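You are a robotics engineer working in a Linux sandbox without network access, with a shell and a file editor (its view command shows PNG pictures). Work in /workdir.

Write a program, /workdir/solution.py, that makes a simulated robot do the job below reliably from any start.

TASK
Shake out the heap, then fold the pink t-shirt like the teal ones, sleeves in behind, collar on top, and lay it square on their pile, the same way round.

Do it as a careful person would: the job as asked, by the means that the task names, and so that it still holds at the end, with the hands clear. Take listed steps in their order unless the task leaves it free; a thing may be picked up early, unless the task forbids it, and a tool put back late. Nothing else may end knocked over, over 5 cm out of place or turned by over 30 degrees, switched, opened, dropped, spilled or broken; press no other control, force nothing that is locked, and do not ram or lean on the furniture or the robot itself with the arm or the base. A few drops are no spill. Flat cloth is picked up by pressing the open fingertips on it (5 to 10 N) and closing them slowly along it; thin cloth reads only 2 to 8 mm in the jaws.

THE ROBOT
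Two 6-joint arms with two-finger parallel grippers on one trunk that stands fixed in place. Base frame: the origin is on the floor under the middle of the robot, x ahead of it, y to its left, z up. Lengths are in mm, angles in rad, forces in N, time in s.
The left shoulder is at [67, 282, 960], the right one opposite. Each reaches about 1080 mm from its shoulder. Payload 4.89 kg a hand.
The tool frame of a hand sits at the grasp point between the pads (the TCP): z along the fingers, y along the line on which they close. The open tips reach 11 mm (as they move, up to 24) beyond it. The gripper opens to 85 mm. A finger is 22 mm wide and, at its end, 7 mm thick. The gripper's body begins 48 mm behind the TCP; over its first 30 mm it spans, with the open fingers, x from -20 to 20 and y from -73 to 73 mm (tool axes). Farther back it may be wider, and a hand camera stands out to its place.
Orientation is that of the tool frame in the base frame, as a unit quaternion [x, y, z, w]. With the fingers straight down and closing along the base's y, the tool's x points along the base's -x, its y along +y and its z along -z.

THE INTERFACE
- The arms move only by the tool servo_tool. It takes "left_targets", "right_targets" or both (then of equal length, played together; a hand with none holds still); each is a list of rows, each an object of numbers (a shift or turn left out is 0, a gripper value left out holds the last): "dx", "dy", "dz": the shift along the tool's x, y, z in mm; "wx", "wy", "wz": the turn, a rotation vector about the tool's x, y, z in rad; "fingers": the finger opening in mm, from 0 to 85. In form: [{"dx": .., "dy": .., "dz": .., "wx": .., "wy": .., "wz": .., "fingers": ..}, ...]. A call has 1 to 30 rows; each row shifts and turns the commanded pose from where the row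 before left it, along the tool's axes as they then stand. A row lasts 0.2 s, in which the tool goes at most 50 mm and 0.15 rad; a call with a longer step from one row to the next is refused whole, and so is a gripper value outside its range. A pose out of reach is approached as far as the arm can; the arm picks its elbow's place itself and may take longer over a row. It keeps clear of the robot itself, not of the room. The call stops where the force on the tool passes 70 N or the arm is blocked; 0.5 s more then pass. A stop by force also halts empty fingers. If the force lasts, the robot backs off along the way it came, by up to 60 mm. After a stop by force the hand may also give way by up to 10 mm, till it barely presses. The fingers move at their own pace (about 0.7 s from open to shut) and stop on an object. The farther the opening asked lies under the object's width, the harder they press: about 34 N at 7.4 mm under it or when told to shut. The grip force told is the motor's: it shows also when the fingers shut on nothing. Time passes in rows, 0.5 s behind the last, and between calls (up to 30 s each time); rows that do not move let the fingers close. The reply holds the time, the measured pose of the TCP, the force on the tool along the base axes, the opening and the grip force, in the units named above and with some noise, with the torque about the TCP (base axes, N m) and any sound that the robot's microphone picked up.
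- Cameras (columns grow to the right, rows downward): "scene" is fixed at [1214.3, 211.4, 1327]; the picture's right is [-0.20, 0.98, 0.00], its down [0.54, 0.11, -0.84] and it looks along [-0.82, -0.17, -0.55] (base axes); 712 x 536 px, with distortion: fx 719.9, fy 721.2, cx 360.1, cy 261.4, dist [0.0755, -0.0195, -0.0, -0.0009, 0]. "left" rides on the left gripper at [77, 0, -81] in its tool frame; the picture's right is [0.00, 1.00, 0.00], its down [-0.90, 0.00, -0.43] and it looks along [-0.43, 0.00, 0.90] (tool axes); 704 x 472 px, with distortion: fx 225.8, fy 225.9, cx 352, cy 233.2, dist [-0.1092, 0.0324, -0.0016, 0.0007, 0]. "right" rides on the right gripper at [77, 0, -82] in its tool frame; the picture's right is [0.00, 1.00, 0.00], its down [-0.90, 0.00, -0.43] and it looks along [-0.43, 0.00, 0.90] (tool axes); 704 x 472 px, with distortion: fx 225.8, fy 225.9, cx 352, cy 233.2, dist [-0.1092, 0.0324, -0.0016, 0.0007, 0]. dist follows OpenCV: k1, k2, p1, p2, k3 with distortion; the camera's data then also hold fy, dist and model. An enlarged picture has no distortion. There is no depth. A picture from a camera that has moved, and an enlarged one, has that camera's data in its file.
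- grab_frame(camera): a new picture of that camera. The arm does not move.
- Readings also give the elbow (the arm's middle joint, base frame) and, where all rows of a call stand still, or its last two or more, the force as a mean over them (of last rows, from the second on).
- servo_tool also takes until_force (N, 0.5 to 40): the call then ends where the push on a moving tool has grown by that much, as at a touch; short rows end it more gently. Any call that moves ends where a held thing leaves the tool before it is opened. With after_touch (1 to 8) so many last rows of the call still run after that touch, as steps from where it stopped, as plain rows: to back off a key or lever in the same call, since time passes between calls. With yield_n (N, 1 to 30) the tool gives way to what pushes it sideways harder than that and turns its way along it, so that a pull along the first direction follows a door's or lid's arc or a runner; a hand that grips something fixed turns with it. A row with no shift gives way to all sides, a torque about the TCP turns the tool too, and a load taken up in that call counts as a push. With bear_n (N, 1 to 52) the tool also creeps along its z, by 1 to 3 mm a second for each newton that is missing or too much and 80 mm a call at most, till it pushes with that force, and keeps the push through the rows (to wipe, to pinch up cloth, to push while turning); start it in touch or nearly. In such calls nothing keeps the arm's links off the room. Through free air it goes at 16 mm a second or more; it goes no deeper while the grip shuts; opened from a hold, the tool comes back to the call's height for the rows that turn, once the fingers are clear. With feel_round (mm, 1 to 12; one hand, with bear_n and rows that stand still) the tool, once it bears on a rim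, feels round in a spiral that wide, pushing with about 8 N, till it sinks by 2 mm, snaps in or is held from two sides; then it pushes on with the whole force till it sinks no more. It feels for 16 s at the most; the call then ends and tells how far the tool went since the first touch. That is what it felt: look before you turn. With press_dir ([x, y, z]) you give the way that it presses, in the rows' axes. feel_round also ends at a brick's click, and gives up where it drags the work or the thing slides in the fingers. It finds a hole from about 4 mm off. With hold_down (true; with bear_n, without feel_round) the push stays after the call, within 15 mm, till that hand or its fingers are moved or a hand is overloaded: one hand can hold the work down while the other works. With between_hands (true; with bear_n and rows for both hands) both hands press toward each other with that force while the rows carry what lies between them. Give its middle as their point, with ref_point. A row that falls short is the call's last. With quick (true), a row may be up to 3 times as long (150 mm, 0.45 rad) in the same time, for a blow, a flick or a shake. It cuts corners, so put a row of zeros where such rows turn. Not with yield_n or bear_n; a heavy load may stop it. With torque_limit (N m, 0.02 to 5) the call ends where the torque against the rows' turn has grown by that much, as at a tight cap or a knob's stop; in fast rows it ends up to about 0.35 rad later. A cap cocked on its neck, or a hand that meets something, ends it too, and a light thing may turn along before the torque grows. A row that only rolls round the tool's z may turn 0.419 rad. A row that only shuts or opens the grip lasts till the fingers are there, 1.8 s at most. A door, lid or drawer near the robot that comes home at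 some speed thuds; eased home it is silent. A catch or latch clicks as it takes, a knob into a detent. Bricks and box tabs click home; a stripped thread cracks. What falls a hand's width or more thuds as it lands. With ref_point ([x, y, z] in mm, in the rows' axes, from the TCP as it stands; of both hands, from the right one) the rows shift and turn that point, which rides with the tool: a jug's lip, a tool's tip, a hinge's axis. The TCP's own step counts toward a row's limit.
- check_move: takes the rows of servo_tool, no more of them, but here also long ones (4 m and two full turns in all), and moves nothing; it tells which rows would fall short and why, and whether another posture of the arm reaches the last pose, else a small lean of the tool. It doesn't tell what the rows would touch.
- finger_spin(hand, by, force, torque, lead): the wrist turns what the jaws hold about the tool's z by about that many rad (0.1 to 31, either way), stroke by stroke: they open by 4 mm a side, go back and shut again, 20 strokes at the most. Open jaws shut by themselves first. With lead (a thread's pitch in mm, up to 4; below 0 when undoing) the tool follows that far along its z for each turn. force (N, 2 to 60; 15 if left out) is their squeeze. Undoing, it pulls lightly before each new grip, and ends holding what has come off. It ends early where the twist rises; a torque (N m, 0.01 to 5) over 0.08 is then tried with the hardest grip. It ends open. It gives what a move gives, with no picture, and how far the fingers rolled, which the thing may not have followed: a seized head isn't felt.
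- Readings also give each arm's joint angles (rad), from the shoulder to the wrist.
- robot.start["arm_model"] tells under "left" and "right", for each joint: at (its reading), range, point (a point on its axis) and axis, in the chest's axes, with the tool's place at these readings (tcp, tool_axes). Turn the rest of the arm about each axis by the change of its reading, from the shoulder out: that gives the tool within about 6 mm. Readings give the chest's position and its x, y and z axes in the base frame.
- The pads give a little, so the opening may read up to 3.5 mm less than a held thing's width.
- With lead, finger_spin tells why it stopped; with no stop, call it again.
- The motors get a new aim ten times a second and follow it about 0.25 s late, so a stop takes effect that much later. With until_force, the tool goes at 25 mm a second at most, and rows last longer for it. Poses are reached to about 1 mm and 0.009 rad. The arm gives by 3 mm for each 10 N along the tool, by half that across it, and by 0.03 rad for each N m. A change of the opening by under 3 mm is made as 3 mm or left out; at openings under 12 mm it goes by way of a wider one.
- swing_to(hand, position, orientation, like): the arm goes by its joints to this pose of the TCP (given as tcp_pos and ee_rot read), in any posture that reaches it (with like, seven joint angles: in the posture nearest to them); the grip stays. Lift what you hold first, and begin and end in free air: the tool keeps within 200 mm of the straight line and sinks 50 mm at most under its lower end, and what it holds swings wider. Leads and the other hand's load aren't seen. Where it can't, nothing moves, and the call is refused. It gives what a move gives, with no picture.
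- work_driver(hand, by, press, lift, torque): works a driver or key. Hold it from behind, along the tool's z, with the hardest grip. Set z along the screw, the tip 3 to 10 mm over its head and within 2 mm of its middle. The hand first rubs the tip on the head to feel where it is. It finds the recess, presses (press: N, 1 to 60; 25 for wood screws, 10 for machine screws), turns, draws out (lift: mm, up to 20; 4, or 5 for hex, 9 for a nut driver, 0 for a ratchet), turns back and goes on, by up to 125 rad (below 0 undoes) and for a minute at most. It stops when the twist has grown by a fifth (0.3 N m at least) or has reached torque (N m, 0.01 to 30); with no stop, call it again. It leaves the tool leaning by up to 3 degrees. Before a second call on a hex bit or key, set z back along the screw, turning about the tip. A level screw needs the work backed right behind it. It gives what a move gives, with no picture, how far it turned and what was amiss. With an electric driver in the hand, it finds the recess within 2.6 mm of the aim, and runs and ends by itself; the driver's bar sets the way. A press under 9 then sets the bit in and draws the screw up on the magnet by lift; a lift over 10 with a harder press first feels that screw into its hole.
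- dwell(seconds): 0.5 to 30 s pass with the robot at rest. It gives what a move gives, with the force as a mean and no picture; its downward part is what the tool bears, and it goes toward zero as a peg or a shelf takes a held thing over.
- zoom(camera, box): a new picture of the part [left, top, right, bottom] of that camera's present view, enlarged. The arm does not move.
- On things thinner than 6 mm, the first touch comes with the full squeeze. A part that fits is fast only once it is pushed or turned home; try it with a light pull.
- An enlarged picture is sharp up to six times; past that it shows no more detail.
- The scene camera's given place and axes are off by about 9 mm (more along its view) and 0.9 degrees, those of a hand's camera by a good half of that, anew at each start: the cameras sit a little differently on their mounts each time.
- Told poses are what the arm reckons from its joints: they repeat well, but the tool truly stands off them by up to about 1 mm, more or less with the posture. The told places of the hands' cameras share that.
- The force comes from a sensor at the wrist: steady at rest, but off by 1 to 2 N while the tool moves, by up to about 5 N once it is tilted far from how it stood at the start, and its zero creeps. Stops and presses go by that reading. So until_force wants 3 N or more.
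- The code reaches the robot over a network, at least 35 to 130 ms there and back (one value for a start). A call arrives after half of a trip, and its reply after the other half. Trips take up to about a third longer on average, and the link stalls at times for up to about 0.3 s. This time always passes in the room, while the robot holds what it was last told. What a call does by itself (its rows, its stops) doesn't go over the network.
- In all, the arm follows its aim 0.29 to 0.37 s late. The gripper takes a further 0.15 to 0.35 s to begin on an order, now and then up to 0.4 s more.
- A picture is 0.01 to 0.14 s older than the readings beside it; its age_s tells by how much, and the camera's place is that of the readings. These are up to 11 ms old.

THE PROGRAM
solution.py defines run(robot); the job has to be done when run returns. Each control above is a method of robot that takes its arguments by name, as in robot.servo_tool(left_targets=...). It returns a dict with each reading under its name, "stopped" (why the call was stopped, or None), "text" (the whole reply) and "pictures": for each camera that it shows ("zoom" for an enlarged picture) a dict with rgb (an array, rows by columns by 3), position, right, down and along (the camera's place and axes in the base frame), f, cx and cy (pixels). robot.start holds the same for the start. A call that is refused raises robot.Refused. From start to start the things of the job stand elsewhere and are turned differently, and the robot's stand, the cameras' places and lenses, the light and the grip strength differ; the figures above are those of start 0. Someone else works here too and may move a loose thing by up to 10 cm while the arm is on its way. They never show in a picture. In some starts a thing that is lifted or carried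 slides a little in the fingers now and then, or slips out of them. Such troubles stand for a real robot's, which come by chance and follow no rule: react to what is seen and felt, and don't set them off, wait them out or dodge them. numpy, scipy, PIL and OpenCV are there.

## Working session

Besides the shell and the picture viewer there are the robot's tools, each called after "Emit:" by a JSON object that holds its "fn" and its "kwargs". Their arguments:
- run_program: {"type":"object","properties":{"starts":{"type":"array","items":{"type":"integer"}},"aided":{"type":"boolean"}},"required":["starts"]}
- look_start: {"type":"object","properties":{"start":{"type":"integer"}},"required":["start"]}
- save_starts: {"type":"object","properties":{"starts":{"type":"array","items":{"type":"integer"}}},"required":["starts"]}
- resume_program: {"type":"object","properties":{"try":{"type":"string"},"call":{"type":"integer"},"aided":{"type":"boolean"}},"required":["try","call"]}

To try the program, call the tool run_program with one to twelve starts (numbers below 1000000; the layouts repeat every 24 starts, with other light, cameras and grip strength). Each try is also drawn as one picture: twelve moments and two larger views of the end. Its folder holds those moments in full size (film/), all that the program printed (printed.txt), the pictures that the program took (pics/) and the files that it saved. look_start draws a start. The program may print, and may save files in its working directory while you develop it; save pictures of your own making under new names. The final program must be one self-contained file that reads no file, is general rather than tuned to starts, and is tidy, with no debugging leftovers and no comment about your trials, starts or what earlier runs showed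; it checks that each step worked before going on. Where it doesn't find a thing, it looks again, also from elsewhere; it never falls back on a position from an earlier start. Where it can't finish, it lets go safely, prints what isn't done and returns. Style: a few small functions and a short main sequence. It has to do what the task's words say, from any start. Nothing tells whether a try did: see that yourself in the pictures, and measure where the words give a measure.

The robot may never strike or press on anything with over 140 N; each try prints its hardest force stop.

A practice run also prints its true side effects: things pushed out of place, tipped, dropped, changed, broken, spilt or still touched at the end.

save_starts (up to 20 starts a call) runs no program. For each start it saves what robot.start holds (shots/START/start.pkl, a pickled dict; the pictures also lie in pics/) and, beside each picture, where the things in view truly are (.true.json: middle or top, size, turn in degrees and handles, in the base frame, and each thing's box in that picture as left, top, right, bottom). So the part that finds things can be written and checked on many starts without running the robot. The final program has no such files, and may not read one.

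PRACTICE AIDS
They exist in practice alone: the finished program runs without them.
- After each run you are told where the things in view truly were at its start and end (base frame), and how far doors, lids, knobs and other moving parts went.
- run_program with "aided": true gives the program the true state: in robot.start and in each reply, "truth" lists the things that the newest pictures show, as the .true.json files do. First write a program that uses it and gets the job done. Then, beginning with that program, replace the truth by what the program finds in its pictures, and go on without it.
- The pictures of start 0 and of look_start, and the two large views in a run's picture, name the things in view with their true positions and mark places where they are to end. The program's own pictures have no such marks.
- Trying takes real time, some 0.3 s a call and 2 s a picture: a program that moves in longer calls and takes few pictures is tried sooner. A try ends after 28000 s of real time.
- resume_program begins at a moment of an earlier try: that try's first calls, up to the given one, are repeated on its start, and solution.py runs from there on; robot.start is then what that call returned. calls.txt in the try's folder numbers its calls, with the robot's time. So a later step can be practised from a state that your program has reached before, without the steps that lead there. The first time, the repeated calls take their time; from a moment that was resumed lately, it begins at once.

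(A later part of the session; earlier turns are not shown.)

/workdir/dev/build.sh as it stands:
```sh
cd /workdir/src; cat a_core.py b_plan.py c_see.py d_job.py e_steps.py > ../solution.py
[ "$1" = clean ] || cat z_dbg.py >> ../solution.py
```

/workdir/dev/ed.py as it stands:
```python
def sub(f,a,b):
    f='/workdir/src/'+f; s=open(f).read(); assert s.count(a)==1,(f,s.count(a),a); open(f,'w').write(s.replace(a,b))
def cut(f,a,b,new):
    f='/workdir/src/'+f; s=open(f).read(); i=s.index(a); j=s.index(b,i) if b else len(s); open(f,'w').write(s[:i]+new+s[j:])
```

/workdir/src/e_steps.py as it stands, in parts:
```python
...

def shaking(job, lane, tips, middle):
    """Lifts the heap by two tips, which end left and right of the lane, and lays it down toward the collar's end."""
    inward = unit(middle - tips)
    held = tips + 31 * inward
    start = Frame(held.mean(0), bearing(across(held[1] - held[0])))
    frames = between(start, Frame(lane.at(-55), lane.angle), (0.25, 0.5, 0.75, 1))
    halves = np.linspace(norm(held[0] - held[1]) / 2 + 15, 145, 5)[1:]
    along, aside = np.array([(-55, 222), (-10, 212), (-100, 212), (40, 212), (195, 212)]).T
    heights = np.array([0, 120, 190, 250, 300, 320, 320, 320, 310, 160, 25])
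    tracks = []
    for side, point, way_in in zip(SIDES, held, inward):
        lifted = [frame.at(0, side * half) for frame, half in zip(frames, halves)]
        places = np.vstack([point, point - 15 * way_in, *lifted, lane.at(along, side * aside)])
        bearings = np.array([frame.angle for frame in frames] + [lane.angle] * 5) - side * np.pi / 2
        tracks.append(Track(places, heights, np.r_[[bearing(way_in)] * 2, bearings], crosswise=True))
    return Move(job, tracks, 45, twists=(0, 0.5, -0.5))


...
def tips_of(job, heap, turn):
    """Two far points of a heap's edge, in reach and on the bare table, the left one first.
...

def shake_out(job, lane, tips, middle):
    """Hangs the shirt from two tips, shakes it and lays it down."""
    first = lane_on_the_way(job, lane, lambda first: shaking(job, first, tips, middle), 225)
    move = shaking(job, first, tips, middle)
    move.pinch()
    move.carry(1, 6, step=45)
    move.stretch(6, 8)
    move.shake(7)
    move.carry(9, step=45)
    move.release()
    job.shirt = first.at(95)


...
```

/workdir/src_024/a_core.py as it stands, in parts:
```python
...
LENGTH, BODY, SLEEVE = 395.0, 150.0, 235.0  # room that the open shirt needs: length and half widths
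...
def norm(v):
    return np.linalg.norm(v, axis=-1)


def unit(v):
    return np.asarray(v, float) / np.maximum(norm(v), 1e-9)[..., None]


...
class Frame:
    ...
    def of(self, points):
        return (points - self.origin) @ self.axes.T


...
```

```bash
cd /workdir; cat dev/mock.py; for i in 7 4 10 3 11; do echo == $i; grep -n -E "VIOL|STEP|MOVE|span|FIRST" /tmp/mock/0_start$i/log.txt | cut -c1-220 | head -20; done
```

```text
"""Kinematic dry run with drawn pictures."""
import sys,pickle,os,numpy as np,time,cv2,re
from scipy.spatial.transform import Rotation
L=pickle.load(open('/workdir/dev/layouts.pkl','rb'))
sym=lambda P:np.array(P+[(s,-y) for s,y in P[::-1]],float)
class Mock:
    class Refused(Exception): pass
    def __init__(s,k,G):
        s.G=G; s.v=L[k%24]; s.start=pickle.load(open(f'/workdir/shots/{k%24}/start.pkl','rb')); s.r={a:b for a,b in s.start.items() if a!='pictures'}; s.t=0; s.rng=np.random.default_rng(k)
        t=s.v['table']; F=G['Frame']; s.T=F(t[:2],t[2]); p=s.v['things']['folded teal t-shirt']; s.P=F(p['centre'][:2],np.radians(p['yaw']-90)); s.sides=set(); s.first=1; s.mingap=99; s.minroom=99
        s.j=s.rng.normal(0,1,3)*[6,6,.025]*(k>=24)
    def reply(s,**k): return dict(s.r,clock=round(s.t,1),stopped=None,text='',pictures={})|k
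    def floor(s,p): return 790 if (np.abs(s.P.of(p[:2]))<95).all() else 740
    def servo_tool(s,quick=False,until_force=None,**kw):
        stop=None; n=max(map(len,kw.values())); assert 0<n<=30 and len({len(v) for v in kw.values()})==1
        rig=s.G['Rig'](s); 
        for i in range(n):
            for h in('left','right'):
                if h+'_targets' not in kw: continue
                row=kw[h+'_targets'][i]; p=np.array(s.r[h+'_tcp_pos']); R=Rotation.from_quat(s.r[h+'_ee_rot'])
                d=np.array([row.get(k,0) for k in('dx','dy','dz')]); w=np.array([row.get(k,0) for k in('wx','wy','wz')])
                assert np.linalg.norm(d)<=50*(1+2*quick)+1e-6 and np.linalg.norm(w)<=.15*(1+2*quick)+1e-6,(d,w,quick)
                p=p+R.apply(d); R=R*Rotation.from_rotvec(w)
                if until_force and p[2]-24.5<s.floor(p): p[2]=s.floor(p)+24.5; stop='force'
                if until_force and len(kw)==2 and i==1: stop='force'
                if 'fingers' in row: s.r[h+'_gripper_width']=max(row['fingers'],3 if p[2]<775 else 0)
                s.r[h+'_tcp_pos']=np.round(p,2).tolist(); s.r[h+'_ee_rot']=R.as_quat().tolist(); s.r[h+'_ft_force']=[0,0,7.*(p[2]+R.apply([0,0,24.5])[2]<745)]
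            rig.reading=s.r; (r1,a),(r2,b)=(rig.arm[h].links(rig.measured(h)) for h in('left','right')); g=s.G['gap'](a,b)
            s.mingap=min(s.mingap,g); s.minroom=min(s.minroom,r1,r2)
            if g<-5 or min(r1,r2)<-8: s.G['LOG']('VIOLATION gap %.0f room %.0f %.0f'%(g,r1,r2))
            s.t+=.4 if until_force else .2
            if stop: break
        s.t+=.7; return s.reply(stopped=stop)
    def shirt(s):
        S=s.G['_S']; tag=S['tag']
        if tag=='start':
            t=s.v['things']['pink t-shirt']; C=np.array(t['own_corners'])[:,:2]; c=np.array(t['centre'][:2]); e=s.G['across'](s.G['unit'](C[3]-C[2]))
            return np.array([C[2],c+e*85,C[3],c-e*85]),742
        lane=S['first' if tag=='laid' else 'lane']; f=s.G['Frame'](lane.at(*s.j[:2]),lane.angle+s.j[2])
        if tag in('placed','smooth'): return s.P.at(*sym([(-95,88),(95,88)]).T),798
        P={'laid':[(75,140),(250,148),(265,225),(300,225)],'flat':[(0,148),(230,150),(240,190),(300,225),(355,140),(395,45)],'strip':[(0,88),(368,88),(395,45)],'half':[(-5,88),(187,88)]}[{'again':'half','tuck':'half'}.get(tag,tag)]
        if tag=='strip':
            s.sides.add(s.t)
            if len(s.sides)<2: return f.at(*np.array(P+[(a,-b) for a,b in [(0,148),(230,150),(240,190),(300,225),(355,140),(395,45)][::-1]],float).T*[[1],[s.first]]),742
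        return f.at(*sym(P).T),742
    def render(s,h,box):
        R=Rotation.from_quat(s.r[h+'_ee_rot']).as_matrix(); k=1.76 if box else 1
        p=dict(position=np.array(s.r[h+'_tcp_pos'])+R@[77,0,-81],right=R@[0,1,0],down=R@[-.903,0,-.43],along=R@[-.43,0,.903],f=226*k,cx=(352-150*bool(box))*k,cy=233*k)
        H,W=(510,704) if box else (472,704); v,u=np.mgrid[:H,:W]; D=((u-p['cx'])/p['f'])[...,None]*p['right']+((v-p['cy'])/p['f'])[...,None]*p['down']+p['along']
        hit=lambda z:p['position'][:2]+D[...,:2]*((z-p['position'][2])/np.minimum(D[...,2:],-1e-3))
        im=np.zeros((H,W,3),'u1')+np.uint8([120,50,60]); t=s.T.of(hit(740)); im[(t>0).all(-1)&(t<(1000,800)).all(-1)]=(180,142,114)
        def paint(P,z,col):
            o=P.min(0)-2; m=cv2.fillPoly(np.zeros((700,700),'u1'),[np.int32(P-o)],1); q=np.float32(hit(z)-o); im[cv2.remap(m,q[...,0],q[...,1],cv2.INTER_NEAREST)>0]=col
        P,z=s.shirt(); paint(s.P.at(*sym([(-97,45),(-75,88),(97,88)]).T),776,(50,130,160)); paint(s.P.at(*np.array([(-18,-65),(-18,65),(-2,65),(-2,-65)]).T),776,(240,240,240)); paint(P,z,(210,80,150))
        if s.G['_S']['tag'] in('half','placed','again','smooth','tuck'): paint(s.G['Frame'](P.mean(0),s.G['bearing'](P[1]-P[0])).at(*np.array([(-18,-60),(-18,60),(-2,60),(-2,-60)]).T),z,(240,240,240))
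        return dict(p,rgb=im)
    def grab_frame(s,camera): return s.reply(pictures={camera:s.start['pictures']['scene'] if camera=='scene' else s.render(camera,None)})
    def zoom(s,camera,box): return s.reply(pictures={'zoom':s.render(camera,box)})
def one(k):
    os.makedirs(f'/tmp/mock/0_start{k}',exist_ok=True); os.chdir(f'/tmp/mock/0_start{k}')
    G={}; exec(compile(open('/workdir/solution.py').read(),'solution.py','exec'),G)
    m=Mock(k,G); t0=time.time(); G['print']=lambda *a:G['LOG']('PRINT',*a)
    try: G['run'](m)
    except Exception as e: G['LOG']('PRINT exception',repr(e))
    log=open('log.txt').read().split('\n'); lane=G['_S'].get('lane')
    return f"{k} {k%24} sim {m.t:.0f} cpu {time.time()-t0:.0f} gap {m.mingap:.0f} room {m.minroom:.0f} lane vu{lane and np.int32(m.T.of(lane.origin))} {lane and np.degrees(lane.angle-m.T.angle)-90:.0f} first {np.int32(m.T.of(G['_S']['first'].origin))} {np.degrees(G['_S']['first'].angle-m.T.angle)-90:.0f} "+' '.join(l.split()[2]+''.join(re.findall(r"\('(.)'",l)) for l in log if l.startswith('MOVE'))+' '+' '.join(l for l in log if l.startswith(('TROUBLE','PRINT','two-hand'))) if lane else f'{k} '+' '.join(log[-2:])
if __name__=='__main__':
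    from multiprocessing import Pool
    with Pool(2) as P:
        for r in P.imap(one,[int(a) for a in sys.argv[1:]]): print(r,flush=True)
== 7
44:STEP shake_out
45:FIRST [492 178] rel 10
46:MOVE cost 1.0 [('r', [354, 223], [261, 351], 'lean0.4', 'twist0.00'), ('l', [474, 286], [683, 394], 'lean0.0', 'twist0.00')]
58:span 329
60:VIOLATION gap -14 room 283 67
61:VIOLATION gap -29 room 275 37
63:VIOLATION gap -29 room 275 37
65:VIOLATION gap -29 room 275 32
66:VIOLATION gap -29 room 275 19
75:STEP spread
76:MOVE cost 3.1 [('r', [364, 188], [355, 106], 'lean0.0', 'twist0.00'), ('l', [613, 212], [633, 134], 'lean0.0', 'twist0.00')]
88:span 280
98:STEP fold_sides
99:MOVE cost 1.7 [('r', [366, 125], [459, 135], 'lean0.2', 'twist0.00'), ('l', [296, 370], [468, 388], 'lean0.6', 'twist0.35')]
118:MOVE cost 0.0 [('r', [614, 151], [524, 142], 'lean0.0', 'twist0.00'), ('l', [638, 405], [455, 386], 'lean0.0', 'twist0.00')]
136:STEP fold_in_half
137:MOVE cost 2.3 [('r', [395, 443], [423, 126], 'lean0.4', 'twist0.30'), ('l', [525, 456], [561, 140], 'lean0.0', 'twist0.00')]
156:STEP tuck_in
157:STEP lay_on_pile
167:MOVE cost 0.2 [('l', [478, 259], [393, 742], 'lean0.0', 'twist0.00')]
== 4
44:STEP shake_out
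45:FIRST [657  25] rel -15
46:MOVE cost 1.6 [('r', [596, -73], [486, 256], 'lean0.4', 'twist0.00'), ('l', [666, 40], [902, 177], 'lean0.0', 'twist0.00')]
58:span 324
60:VIOLATION gap -8 room 150 88
62:VIOLATION gap -8 room 150 88
64:VIOLATION gap -8 room 146 83
65:VIOLATION gap -8 room 132 69
74:STEP spread
75:MOVE cost 1.3 [('r', [537, 68], [589, -138], 'lean0.0', 'twist0.00'), ('l', [780, 22], [868, -117], 'lean0.0', 'twist0.00')]
87:span 280
97:STEP fold_sides
98:MOVE cost 0.0 [('r', [600, -119], [692, -112], 'lean0.0', 'twist0.00'), ('l', [536, 127], [714, 139], 'lean0.0', 'twist0.00')]
116:MOVE cost 0.2 [('r', [849, -101], [758, -107], 'lean0.0', 'twist0.00'), ('l', [882, 155], [698, 142], 'lean0.2', 'twist0.00')]
135:STEP fold_in_half
136:MOVE cost 1.1 [('r', [638, 198], [657, -118], 'lean0.4', 'twist0.00'), ('l', [768, 206], [795, -108], 'lean0.2', 'twist0.00')]
154:STEP tuck_in
155:STEP lay_on_pile
165:MOVE cost 0.0 [('l', [715, 9], [639, 539], 'lean0.0', 'twist0.00')]
== 10
44:STEP shake_out
45:FIRST [664  -1] rel -15
46:MOVE cost 1.6 [('r', [618, -10], [498, 233], 'lean0.4', 'twist0.00'), ('l', [746, 35], [912, 144], 'lean0.0', 'twist0.00')]
58:span 324
60:VIOLATION gap -8 room 130 100
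62:VIOLATION gap -8 room 130 100
64:VIOLATION gap -8 room 126 96
65:VIOLATION gap -8 room 113 81
74:STEP spread
75:MOVE cost 1.9 [('r', [544, 45], [600, -132], 'lean0.0', 'twist0.00'), ('l', [786, -7], [880, -119], 'lean0.0', 'twist0.00')]
87:span 280
97:STEP fold_sides
98:MOVE cost 0.0 [('r', [612, -116], [706, -111], 'lean0.0', 'twist0.00'), ('l', [549, 132], [734, 142], 'lean0.0', 'twist0.00')]
116:MOVE cost 0.5 [('r', [860, -102], [770, -107], 'lean0.2', 'twist0.00'), ('l', [899, 152], [713, 142], 'lean0.4', 'twist0.00')]
135:STEP fold_in_half
136:MOVE cost 1.3 [('r', [657, 201], [669, -115], 'lean0.2', 'twist0.00'), ('l', [787, 208], [807, -108], 'lean0.2', 'twist0.00')]
155:STEP tuck_in
156:STEP lay_on_pile
166:MOVE cost 3.9 [('r', [672, 8], [572, 475], 'lean0.4', 'twist0.30'), ('l', [787, 14], [688, 480], 'lean0.2', 'twist0.00')]
== 3
39:STEP shake_out
40:FIRST [680 400] rel -10
41:MOVE cost 4.8 [('r', [636, 427], [393, 423], 'lean0.6', 'twist-0.50'), ('l', [622, 559], [726, 684], 'lean0.0', 'twist0.00')]
53:span 324
57:VIOLATION gap 69 room 307 -11
58:VIOLATION gap 69 room 290 -22
66:STEP spread
67:MOVE cost 3.1 [('r', [569, 340], [718, 327], 'lean0.2', 'twist0.00'), ('l', [763, 491], [822, 587], 'lean0.0', 'twist0.00')]
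79:span 280
89:STEP fold_sides
90:MOVE cost 3.6 [('l', [706, 347], [740, 434], 'lean0.0', 'twist0.00'), ('r', [469, 435], [504, 524], 'lean0.6', 'twist0.35')]
109:MOVE cost 0.0 [('l', [798, 578], [750, 491], 'lean0.0', 'twist0.00')]
127:STEP fold_in_half
128:MOVE cost 4.2 [('r', [437, 520], [731, 398], 'lean0.6', 'twist0.30'), ('l', [486, 641], [783, 526], 'lean0.0', 'twist0.00')]
146:STEP tuck_in
147:STEP lay_on_pile
157:MOVE cost 0.0 [('l', [638, 508], [236, 826], 'lean0.0', 'twist0.00')]
== 11
44:STEP shake_out
45:FIRST [729 317] rel 70
46:MOVE cost 1.0 [('r', [408, 263], [480, 172], 'lean0.4', 'twist0.00'), ('l', [514, 346], [605, 577], 'lean0.0', 'twist0.00')]
58:span 324
59:VIOLATION gap 202 room 72 -16
60:VIOLATION gap 202 room 72 -16
61:VIOLATION gap 202 room 72 -16
72:STEP spread
73:MOVE cost 0.4 [('r', [671, 206], [747, 174], 'lean0.2', 'twist-0.00'), ('l', [743, 442], [830, 442], 'lean0.0', 'twist0.00')]
85:span 280
95:STEP fold_sides
96:MOVE cost 0.6 [('l', [733, 194], [760, 283], 'lean0.0', 'twist0.00'), ('r', [478, 219], [532, 397], 'lean0.0', 'twist0.00')]
114:MOVE cost 0.0 [('l', [806, 433], [764, 339], 'lean0.0', 'twist0.00')]
132:STEP fold_in_half
133:MOVE cost 0.5 [('r', [453, 343], [753, 246], 'lean0.2', 'twist0.00'), ('l', [490, 468], [794, 379], 'lean0.0', 'twist0.00')]
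151:STEP tuck_in
152:STEP lay_on_pile
162:MOVE cost 0.0 [('l', [652, 349], [445, 789], 'lean0.0', 'twist0.00')]
```

```bash
cd /workdir; diff src_024/e_steps.py src/e_steps.py; diff src_024/d_job.py src/d_job.py
```

```text
5a6
> HEM = np.array([140, -140])                 # its corners, to the left and right
19,21c20,23
<     frames = between(start, Frame(lane.at(20), lane.angle), (0.25, 0.5, 0.75, 1))
<     halves = np.linspace(norm(held[0] - held[1]) / 2 + 15, 185, 5)[1:]
<     along, aside, heights = np.array([(20, 222, 320), (65, 212, 320), (-25, 212, 310), (115, 212, 160), (270, 212, 25)]).T
---
>     frames = between(start, Frame(lane.at(-55), lane.angle), (0.25, 0.5, 0.75, 1))
>     halves = np.linspace(norm(held[0] - held[1]) / 2 + 15, 145, 5)[1:]
>     along, aside = np.array([(-55, 222), (-10, 212), (-100, 212), (40, 212), (195, 212)]).T
>     heights = np.array([0, 120, 190, 250, 300, 320, 320, 320, 310, 160, 25])
24,25c26,27
<         places = np.vstack([point, point - 15 * way_in, *(frame.at(0, side * half) for frame, half in zip(frames, halves)),
<                             lane.at(along, side * aside)])
---
>         lifted = [frame.at(0, side * half) for frame, half in zip(frames, halves)]
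>         places = np.vstack([point, point - 15 * way_in, *lifted, lane.at(along, side * aside)])
27,28c29
<         bearings = np.r_[[bearing(way_in)] * 2, bearings]
<         tracks.append(Track(places, np.r_[0, 120, 190, 250, 300, 320, heights], bearings, crosswise=True))
---
>         tracks.append(Track(places, heights, np.r_[[bearing(way_in)] * 2, bearings], crosswise=True))
32,37c33,36
< def spreading(job, lane, corners):
<     """Lifts the shirt by its hem until it hangs, and lays it down from the collar's end of the lane."""
<     hem = Frame(corners.mean(0), bearing(across(corners[1] - corners[0])))
<     frames = between(hem, Frame(lane.at(400), lane.angle), (0.3, 0.65))
<     along, aside, heights = np.array([(400, 125, 440), (400, 155, 440), (465, 140, 415), (450, 140, 365),
<                                       (236, 140, 188), (22, 140, 12)]).T
---
> def spreading(job, lane, corners, over=False):
>     """Lifts the shirt by its hem until it hangs, and lays it down in a lane: on the same face, or turned over."""
>     hem, last = Frame(corners.mean(0), bearing(across(corners[1] - corners[0]))), lane.angle + np.pi * over
>     frames = between(hem, Frame(lane.at(400), last), (0.3, 0.65))
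40,44c39,45
<         held = on_bare_table(job, corner + np.array([19, -13 * side]) @ hem.axes, hem.axes[0], 51)
<         places = np.vstack([held, *(frame.at(0, 125 * side) for frame in frames), lane.at(along, side * aside)])
<         bearings = [frame.angle for frame in (hem, *frames)] + [lane.angle] * 6
<         tracks.append(Track(places, np.r_[0, 170, 330, heights], bearings))
<     return Move(job, tracks)
---
>         held = on_bare_table(job, corner + np.array([19, -13 * side]) @ hem.axes, hem.axes[0], 34)
>         along, aside, heights = np.array([(400, 125, 440), (400, 155, 440), (465, 140, 415), (450, 140, 365),
>                                           (236, 140, 188), (3 + hem.of(held)[0], 140, 12)]).T
>         places = np.vstack([held, *(frame.at(0, 125 * side) for frame in frames),
>                             lane.at(along, aside * (-side if over else side))])
>         tracks.append(Track(places, np.r_[0, 170, 330, heights], [f.angle for f in (hem, *frames)] + [last] * 6))
>     return Move(job, tracks, 34)
87c88
<     held = on_bare_table(job, shirt.at(along - 29, aside), -shirt.axes[0], 51)
---
>     held = np.array([on_bare_table(job, point, -shirt.axes[0], 40) for point in shirt.at(along - 29, aside)])
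89c90
<     return Move(job, [arch(start, end, 24) for start, end in zip(held, ends)], thickness=3.0, twists=TWISTS)
---
>     return Move(job, [arch(start, end, 24) for start, end in zip(held, ends)], 35, thickness=3.0, twists=TWISTS)
170c171
<         cost = spreading(job, lane, lane.at(75, np.array([140, -140]))).cost
---
>         cost = spreading(job, lane, lane.at(75, HEM)).cost
179,180c180,181
< def shaking_lane(job, lane, tips, middle):
<     """Where to shake the shirt out and lay it down, so that it can be taken on by its hem."""
---
> def lane_on_the_way(job, lane, move_to, length, over=False):
>     """Where a move is to lay the shirt down at some length, so that it can be taken on by its hem to the lane."""
182c183
<         cost = strain(job, lanes, 0, 215) + strain(job, lanes, 270, 215) + strain(job, lanes, 75, 140)
---
>         cost = strain(job, lanes, -75, 215) + strain(job, lanes, length - 30, 215) + strain(job, lanes, 0, 140)
184,185c185,187
<             sleeve = lanes.at(280, side * SLEEVE)
<             cost += lack(job.clear(lanes.at(30, side * 140)) - 20, 12) + lack(job.clear(lanes.at(300, side * BODY)), 15)
---
>             sleeve = lanes.at(length - 20, side * SLEEVE)
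>             cost += lack(job.clear(lanes.at(-45, side * 140)) - 20, 12)
>             cost += lack(job.clear(lanes.at(length, side * BODY)), 15)
187c189
<         return cost + wrap(lanes.angle - lane.angle) ** 2 + norm(lanes.origin - lane.origin) / 500
---
>         return cost + wrap(lanes.angle - lane.angle) ** 2 + norm(lanes.at(-75) - lane.origin) / 500
190c192
<         return shaking(job, first, tips, middle).cost + spreading(job, lane, first.at(75, np.array([140, -140]))).cost
---
>         return move_to(first).cost + spreading(job, lane, first.at(0, HEM), over).cost
214,221c216,235
<         filled = np.mean(self.frame.of(patch.points)[:, 0] < 90) * patch.area / (90 * self.width)
<         self.open_hem = filled > 0.85 and abs(self.width - 2 * BODY) < 45
<         shares = self.length / LENGTH, self.width / (2 * BODY), patch.area / (self.length * self.width)
<         self.flat = self.open_hem and min(shares) > 0.9
< 
<     def corners(self, backward):
<         """The points that stick out most to the left and right, and by a given share toward the hem."""
<         return self.patch.outline[[np.argmax(side * self.aside - backward * self.along) for side in SIDES]]
---
>         self.flat = min(self.length / LENGTH, self.width / (2 * BODY), patch.area / (self.length * self.width)) > 0.9
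>         self.corners = patch.outline[[np.argmax(side * self.aside - 1.5 * self.along) for side in SIDES]]
> 
>     def skew(self, lane):
>         return abs(wrap(self.frame.angle - lane.angle))
> 
> 
> def open_shape(patch):
>     """The shape of a shirt whose hem lies open, which shows as a square end as wide as the body; otherwise None."""
>     points, depth, half = patch.points[::7], 140, BODY - 4
> 
>     def squareness(angle):
>         along, aside = Frame((0, 0), angle).of(points).T
>         end = aside[along < np.percentile(along, 0.7) + depth]
>         shared = np.sum(np.abs(end - np.median(end)) < half)
>         return shared / (len(end) - shared + 2 * half * depth * len(points) / patch.area)
> 
>     angle = max(np.radians(np.arange(0, 360, 5)), key=squareness)
>     if squareness(angle) > (0.88 if patch.area > 1.7 * BODY * LENGTH else 0.94):
>         return Shape(patch, angle)
232,233c246,250
< def farthest(job, heap):
<     """The two points of a heap's edge that lie farthest apart, in reach and on the bare table; the left one first."""
---
> def tips_of(job, heap, turn):
>     """Two far points of a heap's edge, in reach and on the bare table, the left one first.
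> 
>     A heap that has been drawn out may hang by a diagonal, so its three tips take turns.
>     """
237a255,257
>     if distances.max() > 330:
>         third = edge[np.abs((edge - tips[0]) @ across(tips[1] - tips[0])).argmax()]
>         tips = np.delete([*tips, third], (turn + 1) % 3, axis=0)
242,243c262,263
<     """Hangs the shirt from two tips, shakes it and lays it down. Returns the lane that it lies in."""
<     first = shaking_lane(job, lane, tips, middle)
---
>     """Hangs the shirt from two tips, shakes it and lays it down."""
>     first = lane_on_the_way(job, lane, lambda first: shaking(job, first, tips, middle), 225)
251,252c271
<     job.shirt = first.at(170)
<     return first
---
>     job.shirt = first.at(95)
255,256c274,280
< def spread(job, lane, corners):
<     move = spreading(job, lane, corners)
---
> def spread(job, lane, shape):
>     """Lays the shirt out by its hem: in the lane, or where it can be taken there by the next move."""
>     over = shape.patch.shows_print if shape.flat else shape.skew(lane) > 2
>     move = spreading(job, lane, shape.corners, over)
>     if not move.possible():
>         lane = lane_on_the_way(job, lane, lambda first: spreading(job, first, shape.corners), 350, over)
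>         move = spreading(job, lane, shape.corners)
263d286
<     return lane
268,269c291
<     lying = None
<     for _ in range(8):
---
>     for turn in range(10):
271,272c293
<         shape = lying and Shape(patch, lying.angle)
<         away = patch.middle - lane.at(LENGTH / 2)
---
>         shape, away = open_shape(patch), patch.middle - lane.at(LENGTH / 2)
275,277c296,298
<                 if not (shape and shape.open_hem):
<                     lying = shake_out(job, lane, farthest(job, patch), patch.middle)
<                 elif norm(away) > 40 and job.on_table(shape.frame.origin) < 10:
---
>                 if not shape:
>                     shake_out(job, lane, tips_of(job, patch, turn), patch.middle)
>                 elif norm(away) > 40 and job.clear(shape.frame.origin) < 0:
279,282c300,301
<                 elif norm(away) > 40 or not shape.flat:
<                     lying = spread(job, lane, shape.corners(1.5))
<                 elif patch.shows_print:
<                     lying = shake_out(job, lane, shape.corners(0)[::-1], patch.middle)
---
>                 elif norm(away) > 40 or shape.skew(lane) > 0.25 or patch.shows_print or not shape.flat:
>                     spread(job, lane, shape)
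341c360
<     """Folds the collar over onto the hem. Returns the folded shirt when the print has come to the top."""
---
>     """Folds the collar over onto the hem. Returns the folded shirt."""
350c369
<         if patch.shows_print and np.abs(patch.box(strip.frame.angle)[1] - job.pile_half).max() < 40:
---
>         if np.abs(patch.box(strip.frame.angle)[1] - job.pile_half).max() < 40:
334c334,337
<         """Pulls the hands apart toward a row of the tracks until the cloth is taut, and keeps nearly that span."""
---
>         """Pulls the hands apart toward a row of the tracks until the cloth is taut, and keeps nearly that span.
> 
>         It eases toward the tracks' end, or the cloth would snap toward the hand that opens later.
>         """
339c342,343
<         half = (norm(poses["left"][:2] - poses["right"][:2]) - slack) / 2 * unit(apart)
---
>         spans = norm(poses["left"][:2] - poses["right"][:2]) - np.r_[[slack] * (len(middle) - 2), 32, 32]
>         half = np.outer(spans / 2, unit(apart))
```

```bash
cd /workdir; python - <<'E'
exec(open('dev/ed.py').read())
s=open('dev/mock.py').read()
s=s.replace("if until_force and len(kw)==2 and i==1: stop='force'","if until_force and len(kw)==2 and h=='right' and np.linalg.norm(p[:2]-s.r['left_tcp_pos'][:2])>(415 if s.G['_S']['tag']=='laid' else 275): stop='force'")
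open('dev/mock.py','w').write(s)
E
sh dev/build.sh; export OMP_NUM_THREADS=1; time python dev/mock.py $(seq 0 23)
```

```text
0 0 sim 129 cpu 28 gap 27 room 16 lane vu[299   6] 7 first [299 148] 22 0.4rl 0.5rl 0.4rl 0.7l 0.5rl 0.7rl 
1 1 sim 144 cpu 26 gap 28 room 0 lane vu[193  14] -2 first [304 200] 88 1.9rl 6.4rl 0.0rl 6.5rl 3.2rl 0.0l 
2 2 sim 134 cpu 23 gap 19 room 12 lane vu[250   0] 4 first [155  25] -11 4.2lr 2.6lr 0.0rl 3.0rl 2.2lr 4.0lr 
3 3 sim 149 cpu 23 gap 22 room 12 lane vu[287  43] 23 first [165  13] -7 4.8rl 3.1rl 3.6lr 0.0l 4.2rl 0.0l 
4 4 sim 149 cpu 19 gap 26 room 17 lane vu[246  10] 4 first [159 111] -11 1.6rl 1.3rl 0.0rl 0.2rl 1.1rl 0.0l 
5 5 sim 149 cpu 22 gap 25 room 14 lane vu[233   5] 3 first [151  48] -12 2.6rl 2.9rl 0.0rl 2.1rl 1.1rl 0.0l 
6 6 sim 133 cpu 16 gap 18 room 24 lane vu[234   7] 2 first [194  23] -13 1.9lr 1.0lr 0.0rl 0.0rl 0.9rl 3.1rl 
7 7 sim 152 cpu 23 gap 2 room 19 lane vu[251  10] 6 first [254  16] 6 1.0rl 3.1rl 1.7rl 0.0rl 2.3rl 0.2l 
8 8 sim 146 cpu 22 gap 28 room 15 lane vu[217 -10] 2 first [221   6] 2 1.2rl 3.6rl 0.6rl 0.0l 3.6rl 0.0l 
9 9 sim 136 cpu 25 gap 19 room 19 lane vu[197  13] -6 first [193  45] -21 5.5lr 0.6lr 0.0rl 0.9rl 0.9lr 3.0rl 
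10 10 sim 132 cpu 19 gap 18 room 21 lane vu[251  -1] 3 first [158  71] -12 1.6rl 1.9rl 0.0rl 0.5rl 1.3rl 3.9rl 
11 11 sim 149 cpu 26 gap 26 room 19 lane vu[516 162] 73 first [506 156] 73 1.0rl 0.4rl 0.6lr 0.0l 0.5rl 0.0l 
12 12 sim 132 cpu 21 gap 23 room 13 lane vu[191   3] -5 first [181   9] -5 1.2lr 2.4lr 0.0rl 1.3rl 1.0lr 3.6rl 
13 13 sim 147 cpu 31 gap 17 room 5 lane vu[170  21] -8 first [160  17] -8 3.4rl 3.5rl 0.0rl 1.2rl 1.3rl 0.0l 
14 14 sim 149 cpu 23 gap 25 room 18 lane vu[241 -12] 1 first [150  33] -14 2.4rl 3.2rl 0.0rl 2.3rl 1.7rl 0.0l 
15 15 sim 134 cpu 34 gap 0 room 1 lane vu[182  10] -8 first [148  53] -23 11.2lr 1.2lr 0.0rl 4.7rl 1.7lr 3.2lr 
16 16 sim 133 cpu 19 gap 11 room 19 lane vu[171  21] -10 first [172  26] -10 1.8lr 0.6lr 0.0rl 0.2rl 0.9lr 2.3lr 
17 17 sim 134 cpu 19 gap 10 room 18 lane vu[307   0] 3 first [303   5] 3 0.6lr 0.6lr 0.0rl 4.0lr 0.3lr 1.1lr 
18 18 sim 147 cpu 23 gap 24 room 1 lane vu[359  90] 47 first [300 210] 92 3.3rl 3.3rl 2.1rl 2.4l 1.8rl 0.0l 
19 19 sim 147 cpu 19 gap 25 room 15 lane vu[256   9] 4 first [229   8] 4 1.4rl 1.5rl 0.0rl 0.0rl 1.0rl 0.0l 
20 20 sim 130 cpu 16 gap 22 room 26 lane vu[230   5] 2 first [229  10] 2 0.5rl 0.2rl 0.0rl 0.0rl 0.9lr 2.7rl 
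21 21 sim 136 cpu 26 gap 23 room 5 lane vu[201   3] -4 first [145  39] -19 7.2lr 1.2lr 0.0rl 2.4rl 1.3lr 3.2lr 
22 22 sim 151 cpu 21 gap 19 room 19 lane vu[426 128] 61 first [332 146] 76 0.8rl 0.6rl 1.2lr 0.2l 0.6rl 0.0l 
23 23 sim 135 cpu 21 gap 20 room 16 lane vu[240   0] 1 first [171  28] -14 4.2lr 1.2lr 0.0rl 1.1rl 1.6lr 3.2lr 
real	4m43.417s
user	8m23.655s
sys	0m23.588s
```

```bash
cd /workdir; ls; for d in runs/024_start* ; do :; done; ls -d */024_start* 2>/dev/null | head -3; for f in $(ls -d */024_start* */019_start*); do echo -n "$f "; grep -E "LOOK start" $f/log.txt | tail -1 | sed 's/.*area/area/' | tr '\n' ' '; grep -m1 MOVE $f/log.txt | python -c "
import sys,re,numpy as np
l=sys.stdin.read(); p=re.findall(r'\[(-?\d+), (-?\d+)\]',l); p=np.array(p,float); print('held dist %.0f'%np.linalg.norm(p[0]-p[2]),end=' ')"; grep -m1 span $f/log.txt; done
```

```text
__pycache__
dev
pics
runs
shots
solution.py
src
src_014
src_015
src_016
src_017
src_019
src_024
start0
runs/024_start1128
runs/024_start1130
runs/024_start1131
runs/019_start1105 area 27882 print 0 left held dist 173 span 415
runs/019_start1107 area 27360 print 0 left held dist 173 span 433
runs/019_start1108 area 27200 print 0 right held dist 173 span 420
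runs/019_start1109 area 28080 print 0 left held dist 175 span 421
runs/019_start1111 area 26523 print 0 left held dist 170 span 414
runs/019_start1112 area 27605 print 0 left held dist 174 span 420
runs/019_start1115 area 26806 print 0 left held dist 172 span 418
runs/019_start1117 area 27605 print 0 left held dist 173 span 418
runs/019_start1118 area 26205 print 0 left held dist 166 span 408
runs/019_start1122 area 29407 print 0 left held dist 175 span 426
runs/019_start1123 area 27186 print 0 right held dist 174 span 426
runs/019_start1126 area 25618 print 0 left held dist 167 span 414
runs/024_start1128 area 28444 print 0 right held dist 175 span 420
runs/024_start1130 area 28500 print 0 right held dist 179 span 444
runs/024_start1131 area 27585 print 0 left held dist 176 span 439
runs/024_start1134 area 27371 print 0 right held dist 175 span 435
runs/024_start1135 area 28003 print 0 left held dist 177 span 425
runs/024_start1136 area 27994 print 0 left held dist 176 span 428
runs/024_start1139 area 27364 print 0 left held dist 174 span 426
runs/024_start1140 area 26550 print 0 right held dist 172 span 422
runs/024_start1142 area 26543 print 0 left held dist 168 span 417
runs/024_start1146 area 28534 print 0 left held dist 173 span 421
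runs/024_start1147 area 27060 print 0 right held dist 173 span 420
runs/024_start1150 area 26516 print 0 left held dist 171 span 413
```

```bash
cd /workdir; python - <<'E'
exec(open('dev/ed.py').read())
f='src/e_steps.py'
sub(f,"def shaking(job, lane, tips, middle):","def shaking(job, lane, tips, heap):")
sub(f,"inward = unit(middle - tips)","inward = unit(heap.middle - tips)")
sub(f,"    halves = np.linspace(norm(held[0] - held[1]) / 2 + 15, 145, 5)[1:]\n",
"    slack = np.interp(heap.area / (2 * BODY * LENGTH), [0.28, 0.45], [40, 0])     # a tight heap holds more of it\n"
"    halves = np.linspace(norm(held[0] - held[1]) / 2 + 15, 145 + slack, 5)[1:]\n")
sub(f,"def shake_out(job, lane, tips, middle):","def shake_out(job, lane, tips, heap):")
sub(f,"shaking(job, first, tips, middle), 225)","shaking(job, first, tips, heap), 225)")
sub(f,"move = shaking(job, first, tips, middle)","move = shaking(job, first, tips, heap)")
sub(f,"tips_of(job, patch, turn), patch.middle)","tips_of(job, patch, turn), patch)")
E
cat dev/ed.py; sh dev/build.sh; export OMP_NUM_THREADS=1; time python dev/mock.py 1 7 13 15 18 21
```

```text
def sub(f,a,b):
    f='/workdir/src/'+f; s=open(f).read(); assert s.count(a)==1,(f,s.count(a),a); open(f,'w').write(s.replace(a,b))
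def cut(f,a,b,new):
    f='/workdir/src/'+f; s=open(f).read(); i=s.index(a); j=s.index(b,i) if b else len(s); open(f,'w').write(s[:i]+new+s[j:])
1 1 sim 144 cpu 26 gap 28 room 0 lane vu[193  14] -2 first [304 200] 88 1.9rl 6.4rl 0.0rl 6.5rl 3.2rl 0.0l 
7 7 sim 152 cpu 27 gap 2 room 19 lane vu[251  10] 6 first [254  16] 6 1.0rl 3.1rl 1.7rl 0.0rl 2.3rl 0.2l 
13 13 sim 147 cpu 31 gap 17 room 5 lane vu[170  21] -8 first [160  17] -8 3.4rl 3.5rl 0.0rl 1.2rl 1.3rl 0.0l 
15 15 sim 134 cpu 34 gap 0 room 1 lane vu[182  10] -8 first [148  53] -23 11.2lr 1.2lr 0.0rl 4.7rl 1.7lr 3.2lr 
18 18 sim 147 cpu 22 gap 24 room 1 lane vu[359  90] 47 first [300 210] 92 3.3rl 3.3rl 2.1rl 2.4l 1.8rl 0.0l 
21 21 sim 136 cpu 23 gap 23 room 5 lane vu[201   3] -4 first [145  39] -19 7.2lr 1.2lr 0.0rl 2.4rl 1.3lr 3.2lr Traceback (most recent call last):
  File "<stdin>", line 3, in <module>
  File "<string>", line 2, in sub
FileNotFoundError: [Errno 2] No such file or directory: '/workdir/src/src/e_steps.py'

real	1m24.708s
user	2m29.554s
sys	0m8.120s
```

```bash
cd /workdir; python - <<'E'
exec(open('dev/ed.py').read())
f='e_steps.py'
sub(f,"def shaking(job, lane, tips, middle):","def shaking(job, lane, tips, heap):")
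sub(f,"inward = unit(middle - tips)","inward = unit(heap.middle - tips)")
sub(f,"    halves = np.linspace(norm(held[0] - held[1]) / 2 + 15, 145, 5)[1:]\n",
"    slack = np.interp(heap.area / (2 * BODY * LENGTH), [0.28, 0.45], [40, 0])     # a tight heap holds more of it\n"
"    halves = np.linspace(norm(held[0] - held[1]) / 2 + 15, 145 + slack, 5)[1:]\n")
sub(f,"def shake_out(job, lane, tips, middle):","def shake_out(job, lane, tips, heap):")
sub(f,"shaking(job, first, tips, middle), 225)","shaking(job, first, tips, heap), 225)")
sub(f,"move = shaking(job, first, tips, middle)","move = shaking(job, first, tips, heap)")
sub(f,"tips_of(job, patch, turn), patch.middle)","tips_of(job, patch, turn), patch)")
E
sh dev/build.sh; export OMP_NUM_THREADS=1; time python dev/mock.py 1 7 13 15 18 21
```

```text
1 1 sim 143 cpu 19 gap 28 room 0 lane vu[193  14] -2 first [304 200] 88 1.8rl 6.4rl 0.0rl 6.5rl 3.2rl 0.0l 
7 7 sim 150 cpu 19 gap 2 room 19 lane vu[251  10] 6 first [254  16] 6 1.0rl 3.1rl 1.7rl 0.0rl 2.3rl 0.2l 
13 13 sim 145 cpu 20 gap 17 room 5 lane vu[170  21] -8 first [160  17] -8 3.6rl 3.5rl 0.0rl 1.2rl 1.3rl 0.0l 
15 15 sim 132 cpu 22 gap 0 room 1 lane vu[182  10] -8 first [148  53] -23 11.0lr 1.2lr 0.0rl 4.7rl 1.7lr 3.2lr 
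18 18 sim 145 cpu 17 gap 24 room 1 lane vu[359  90] 47 first [300 210] 92 2.8rl 3.3rl 2.1rl 2.4l 1.8rl 0.0l 
21 21 sim 134 cpu 18 gap 23 room 5 lane vu[201   3] -4 first [145  39] -19 7.1lr 1.3lr 0.0rl 2.4rl 1.3lr 3.2lr 
real	0m59.419s
user	1m47.398s
sys	0m5.099s
```

```bash
cd /workdir; cat dev/build.sh; cp solution.py /tmp/sol_new.py; cat src_024/[a-e]_*.py src_024/z_dbg.py > solution.py; export OMP_NUM_THREADS=1; time python dev/mock.py 1 7 13 15 18 21; cp /tmp/sol_new.py solution.py
```

```text
cd /workdir/src; cat a_core.py b_plan.py c_see.py d_job.py e_steps.py > ../solution.py
[ "$1" = clean ] || cat z_dbg.py >> ../solution.py
1 1 sim 143 cpu 21 gap 35 room 0 lane vu[193  14] -2 first [300 210] 88 1.8rl 6.4rl 0.0rl 6.4rl 3.2rl 0.0l 
7 7 sim 149 cpu 21 gap 1 room 21 lane vu[251  10] 6 first [251  10] 6 1.0rl 3.1rl 1.7rl 0.0rl 2.5rl 0.2l 
13 13 sim 146 cpu 19 gap 17 room 12 lane vu[228   3] 2 first [147  75] -13 2.7rl 2.8rl 0.0rl 2.0rl 1.6rl 0.0l 
15 15 sim 132 cpu 26 gap 0 room 1 lane vu[182  10] -8 first [148  55] -23 11.0lr 1.2lr 0.0rl 4.7rl 1.7lr 3.2lr 
18 18 sim 145 cpu 19 gap 24 room 9 lane vu[359  90] 47 first [322 142] 77 2.8rl 2.6rl 2.1rl 2.4l 1.8rl 0.0l 
21 21 sim 133 cpu 20 gap 24 room 5 lane vu[201   3] -4 first [147  38] -19 7.2lr 1.3lr 0.0rl 2.4rl 1.3lr 3.2lr 
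real	1m8.360s
user	1m58.193s
sys	0m6.285s
```

```bash
cd /workdir; python - <<'E'
exec(open('dev/ed.py').read())
f='e_steps.py'
sub(f,"[(-55, 222), (-10, 212), (-100, 212), (40, 212), (195, 212)]","[(-55, 222), (-10, 206), (-100, 206), (40, 206), (195, 195)]")
sub(f,"(3 + hem.of(held)[0], 140, 12)","(3 + hem.of(held)[0], 128, 12)")
E
sh dev/build.sh; export OMP_NUM_THREADS=1; time python dev/mock.py $(seq 0 23)
```

```text
0 0 sim 127 cpu 21 gap 27 room 16 lane vu[299   6] 7 first [299 148] 22 0.2rl 0.5rl 0.4rl 0.7l 0.5rl 0.7rl 
1 1 sim 143 cpu 20 gap 28 room 0 lane vu[193  14] -2 first [304 200] 88 1.8rl 5.6rl 0.0rl 6.5rl 3.2rl 0.0l 
2 2 sim 132 cpu 19 gap 19 room 12 lane vu[250   0] 4 first [155  25] -11 4.3lr 2.6lr 0.0rl 3.0rl 2.2lr 4.0lr 
3 3 sim 147 cpu 20 gap 22 room 12 lane vu[287  43] 23 first [165  13] -7 4.7rl 3.1rl 3.6lr 0.0l 4.2rl 0.0l 
4 4 sim 148 cpu 19 gap 26 room 17 lane vu[246  10] 4 first [159 111] -11 1.5rl 1.3rl 0.0rl 0.2rl 1.1rl 0.0l 
5 5 sim 148 cpu 21 gap 13 room -1 lane vu[233   5] 3 first [151  48] -12 2.6rl 2.7rl 0.0rl 2.1rl 1.1rl 0.0l 
6 6 sim 131 cpu 14 gap 20 room 16 lane vu[234   7] 2 first [194  23] -13 1.9lr 1.0rl 0.0rl 0.0rl 0.9rl 3.1rl 
7 7 sim 150 cpu 18 gap 2 room 19 lane vu[251  10] 6 first [254  16] 6 0.8rl 3.1rl 1.7rl 0.0rl 2.3rl 0.2l 
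8 8 sim 144 cpu 19 gap 28 room 15 lane vu[217 -10] 2 first [221   6] 2 1.1rl 3.6rl 0.6rl 0.0l 3.6rl 0.0l 
9 9 sim 134 cpu 18 gap 20 room 19 lane vu[197  13] -6 first [193  45] -21 5.3lr 0.5lr 0.0rl 0.9rl 0.9lr 3.0rl 
10 10 sim 131 cpu 14 gap 18 room 21 lane vu[251  -1] 3 first [158  71] -12 1.6lr 1.8rl 0.0rl 0.5rl 1.3rl 3.9rl 
11 11 sim 147 cpu 20 gap 26 room 19 lane vu[516 162] 73 first [506 156] 73 1.0rl 0.5rl 0.6lr 0.0l 0.5rl 0.0l 
12 12 sim 131 cpu 15 gap 21 room 13 lane vu[191   3] -5 first [145  45] -20 0.8lr 2.3lr 0.0rl 1.3rl 1.0lr 3.6rl 
13 13 sim 145 cpu 25 gap 17 room 5 lane vu[170  21] -8 first [160  17] -8 3.3rl 3.5rl 0.0rl 1.2rl 1.3rl 0.0l 
14 14 sim 146 cpu 17 gap 17 room 3 lane vu[241 -12] 1 first [150  33] -14 2.2rl 3.0rl 0.0rl 2.3rl 1.7rl 0.0l 
15 15 sim 132 cpu 29 gap 0 room 1 lane vu[182  10] -8 first [148  53] -23 11.1lr 1.2lr 0.0rl 4.7rl 1.7lr 3.2lr 
16 16 sim 131 cpu 17 gap 22 room 19 lane vu[171  21] -10 first [172  26] -10 1.2lr 0.7lr 0.0rl 0.2rl 0.9lr 2.3lr 
17 17 sim 132 cpu 17 gap 10 room 18 lane vu[307   0] 3 first [303   5] 3 0.6lr 0.6lr 0.0rl 4.0lr 0.3lr 1.1lr 
18 18 sim 145 cpu 22 gap 24 room 16 lane vu[359  90] 47 first [300 210] 92 2.8rl 3.5rl 2.1rl 2.4l 1.8rl 0.0l 
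19 19 sim 145 cpu 16 gap 24 room 14 lane vu[256   9] 4 first [172  34] -11 1.4rl 1.5rl 0.0rl 0.0rl 1.0rl 0.0l 
20 20 sim 128 cpu 13 gap 22 room 26 lane vu[230   5] 2 first [229  10] 2 0.5rl 0.2rl 0.0rl 0.0rl 0.9lr 2.7rl 
21 21 sim 134 cpu 19 gap 23 room 5 lane vu[201   3] -4 first [145  39] -19 7.1lr 1.3lr 0.0rl 2.4rl 1.3lr 3.2lr 
22 22 sim 149 cpu 16 gap 19 room 26 lane vu[426 128] 61 first [332 146] 76 0.8rl 0.6rl 1.2lr 0.2l 0.6rl 0.0l 
23 23 sim 133 cpu 17 gap 12 room 16 lane vu[240   0] 1 first [171  28] -14 4.0lr 1.2lr 0.0rl 1.1rl 1.6lr 3.2lr 
real	3m50.981s
user	6m58.470s
sys	0m16.163s
```

```bash
cd /workdir; cp -r src src_025
```

```text
(no output)
```

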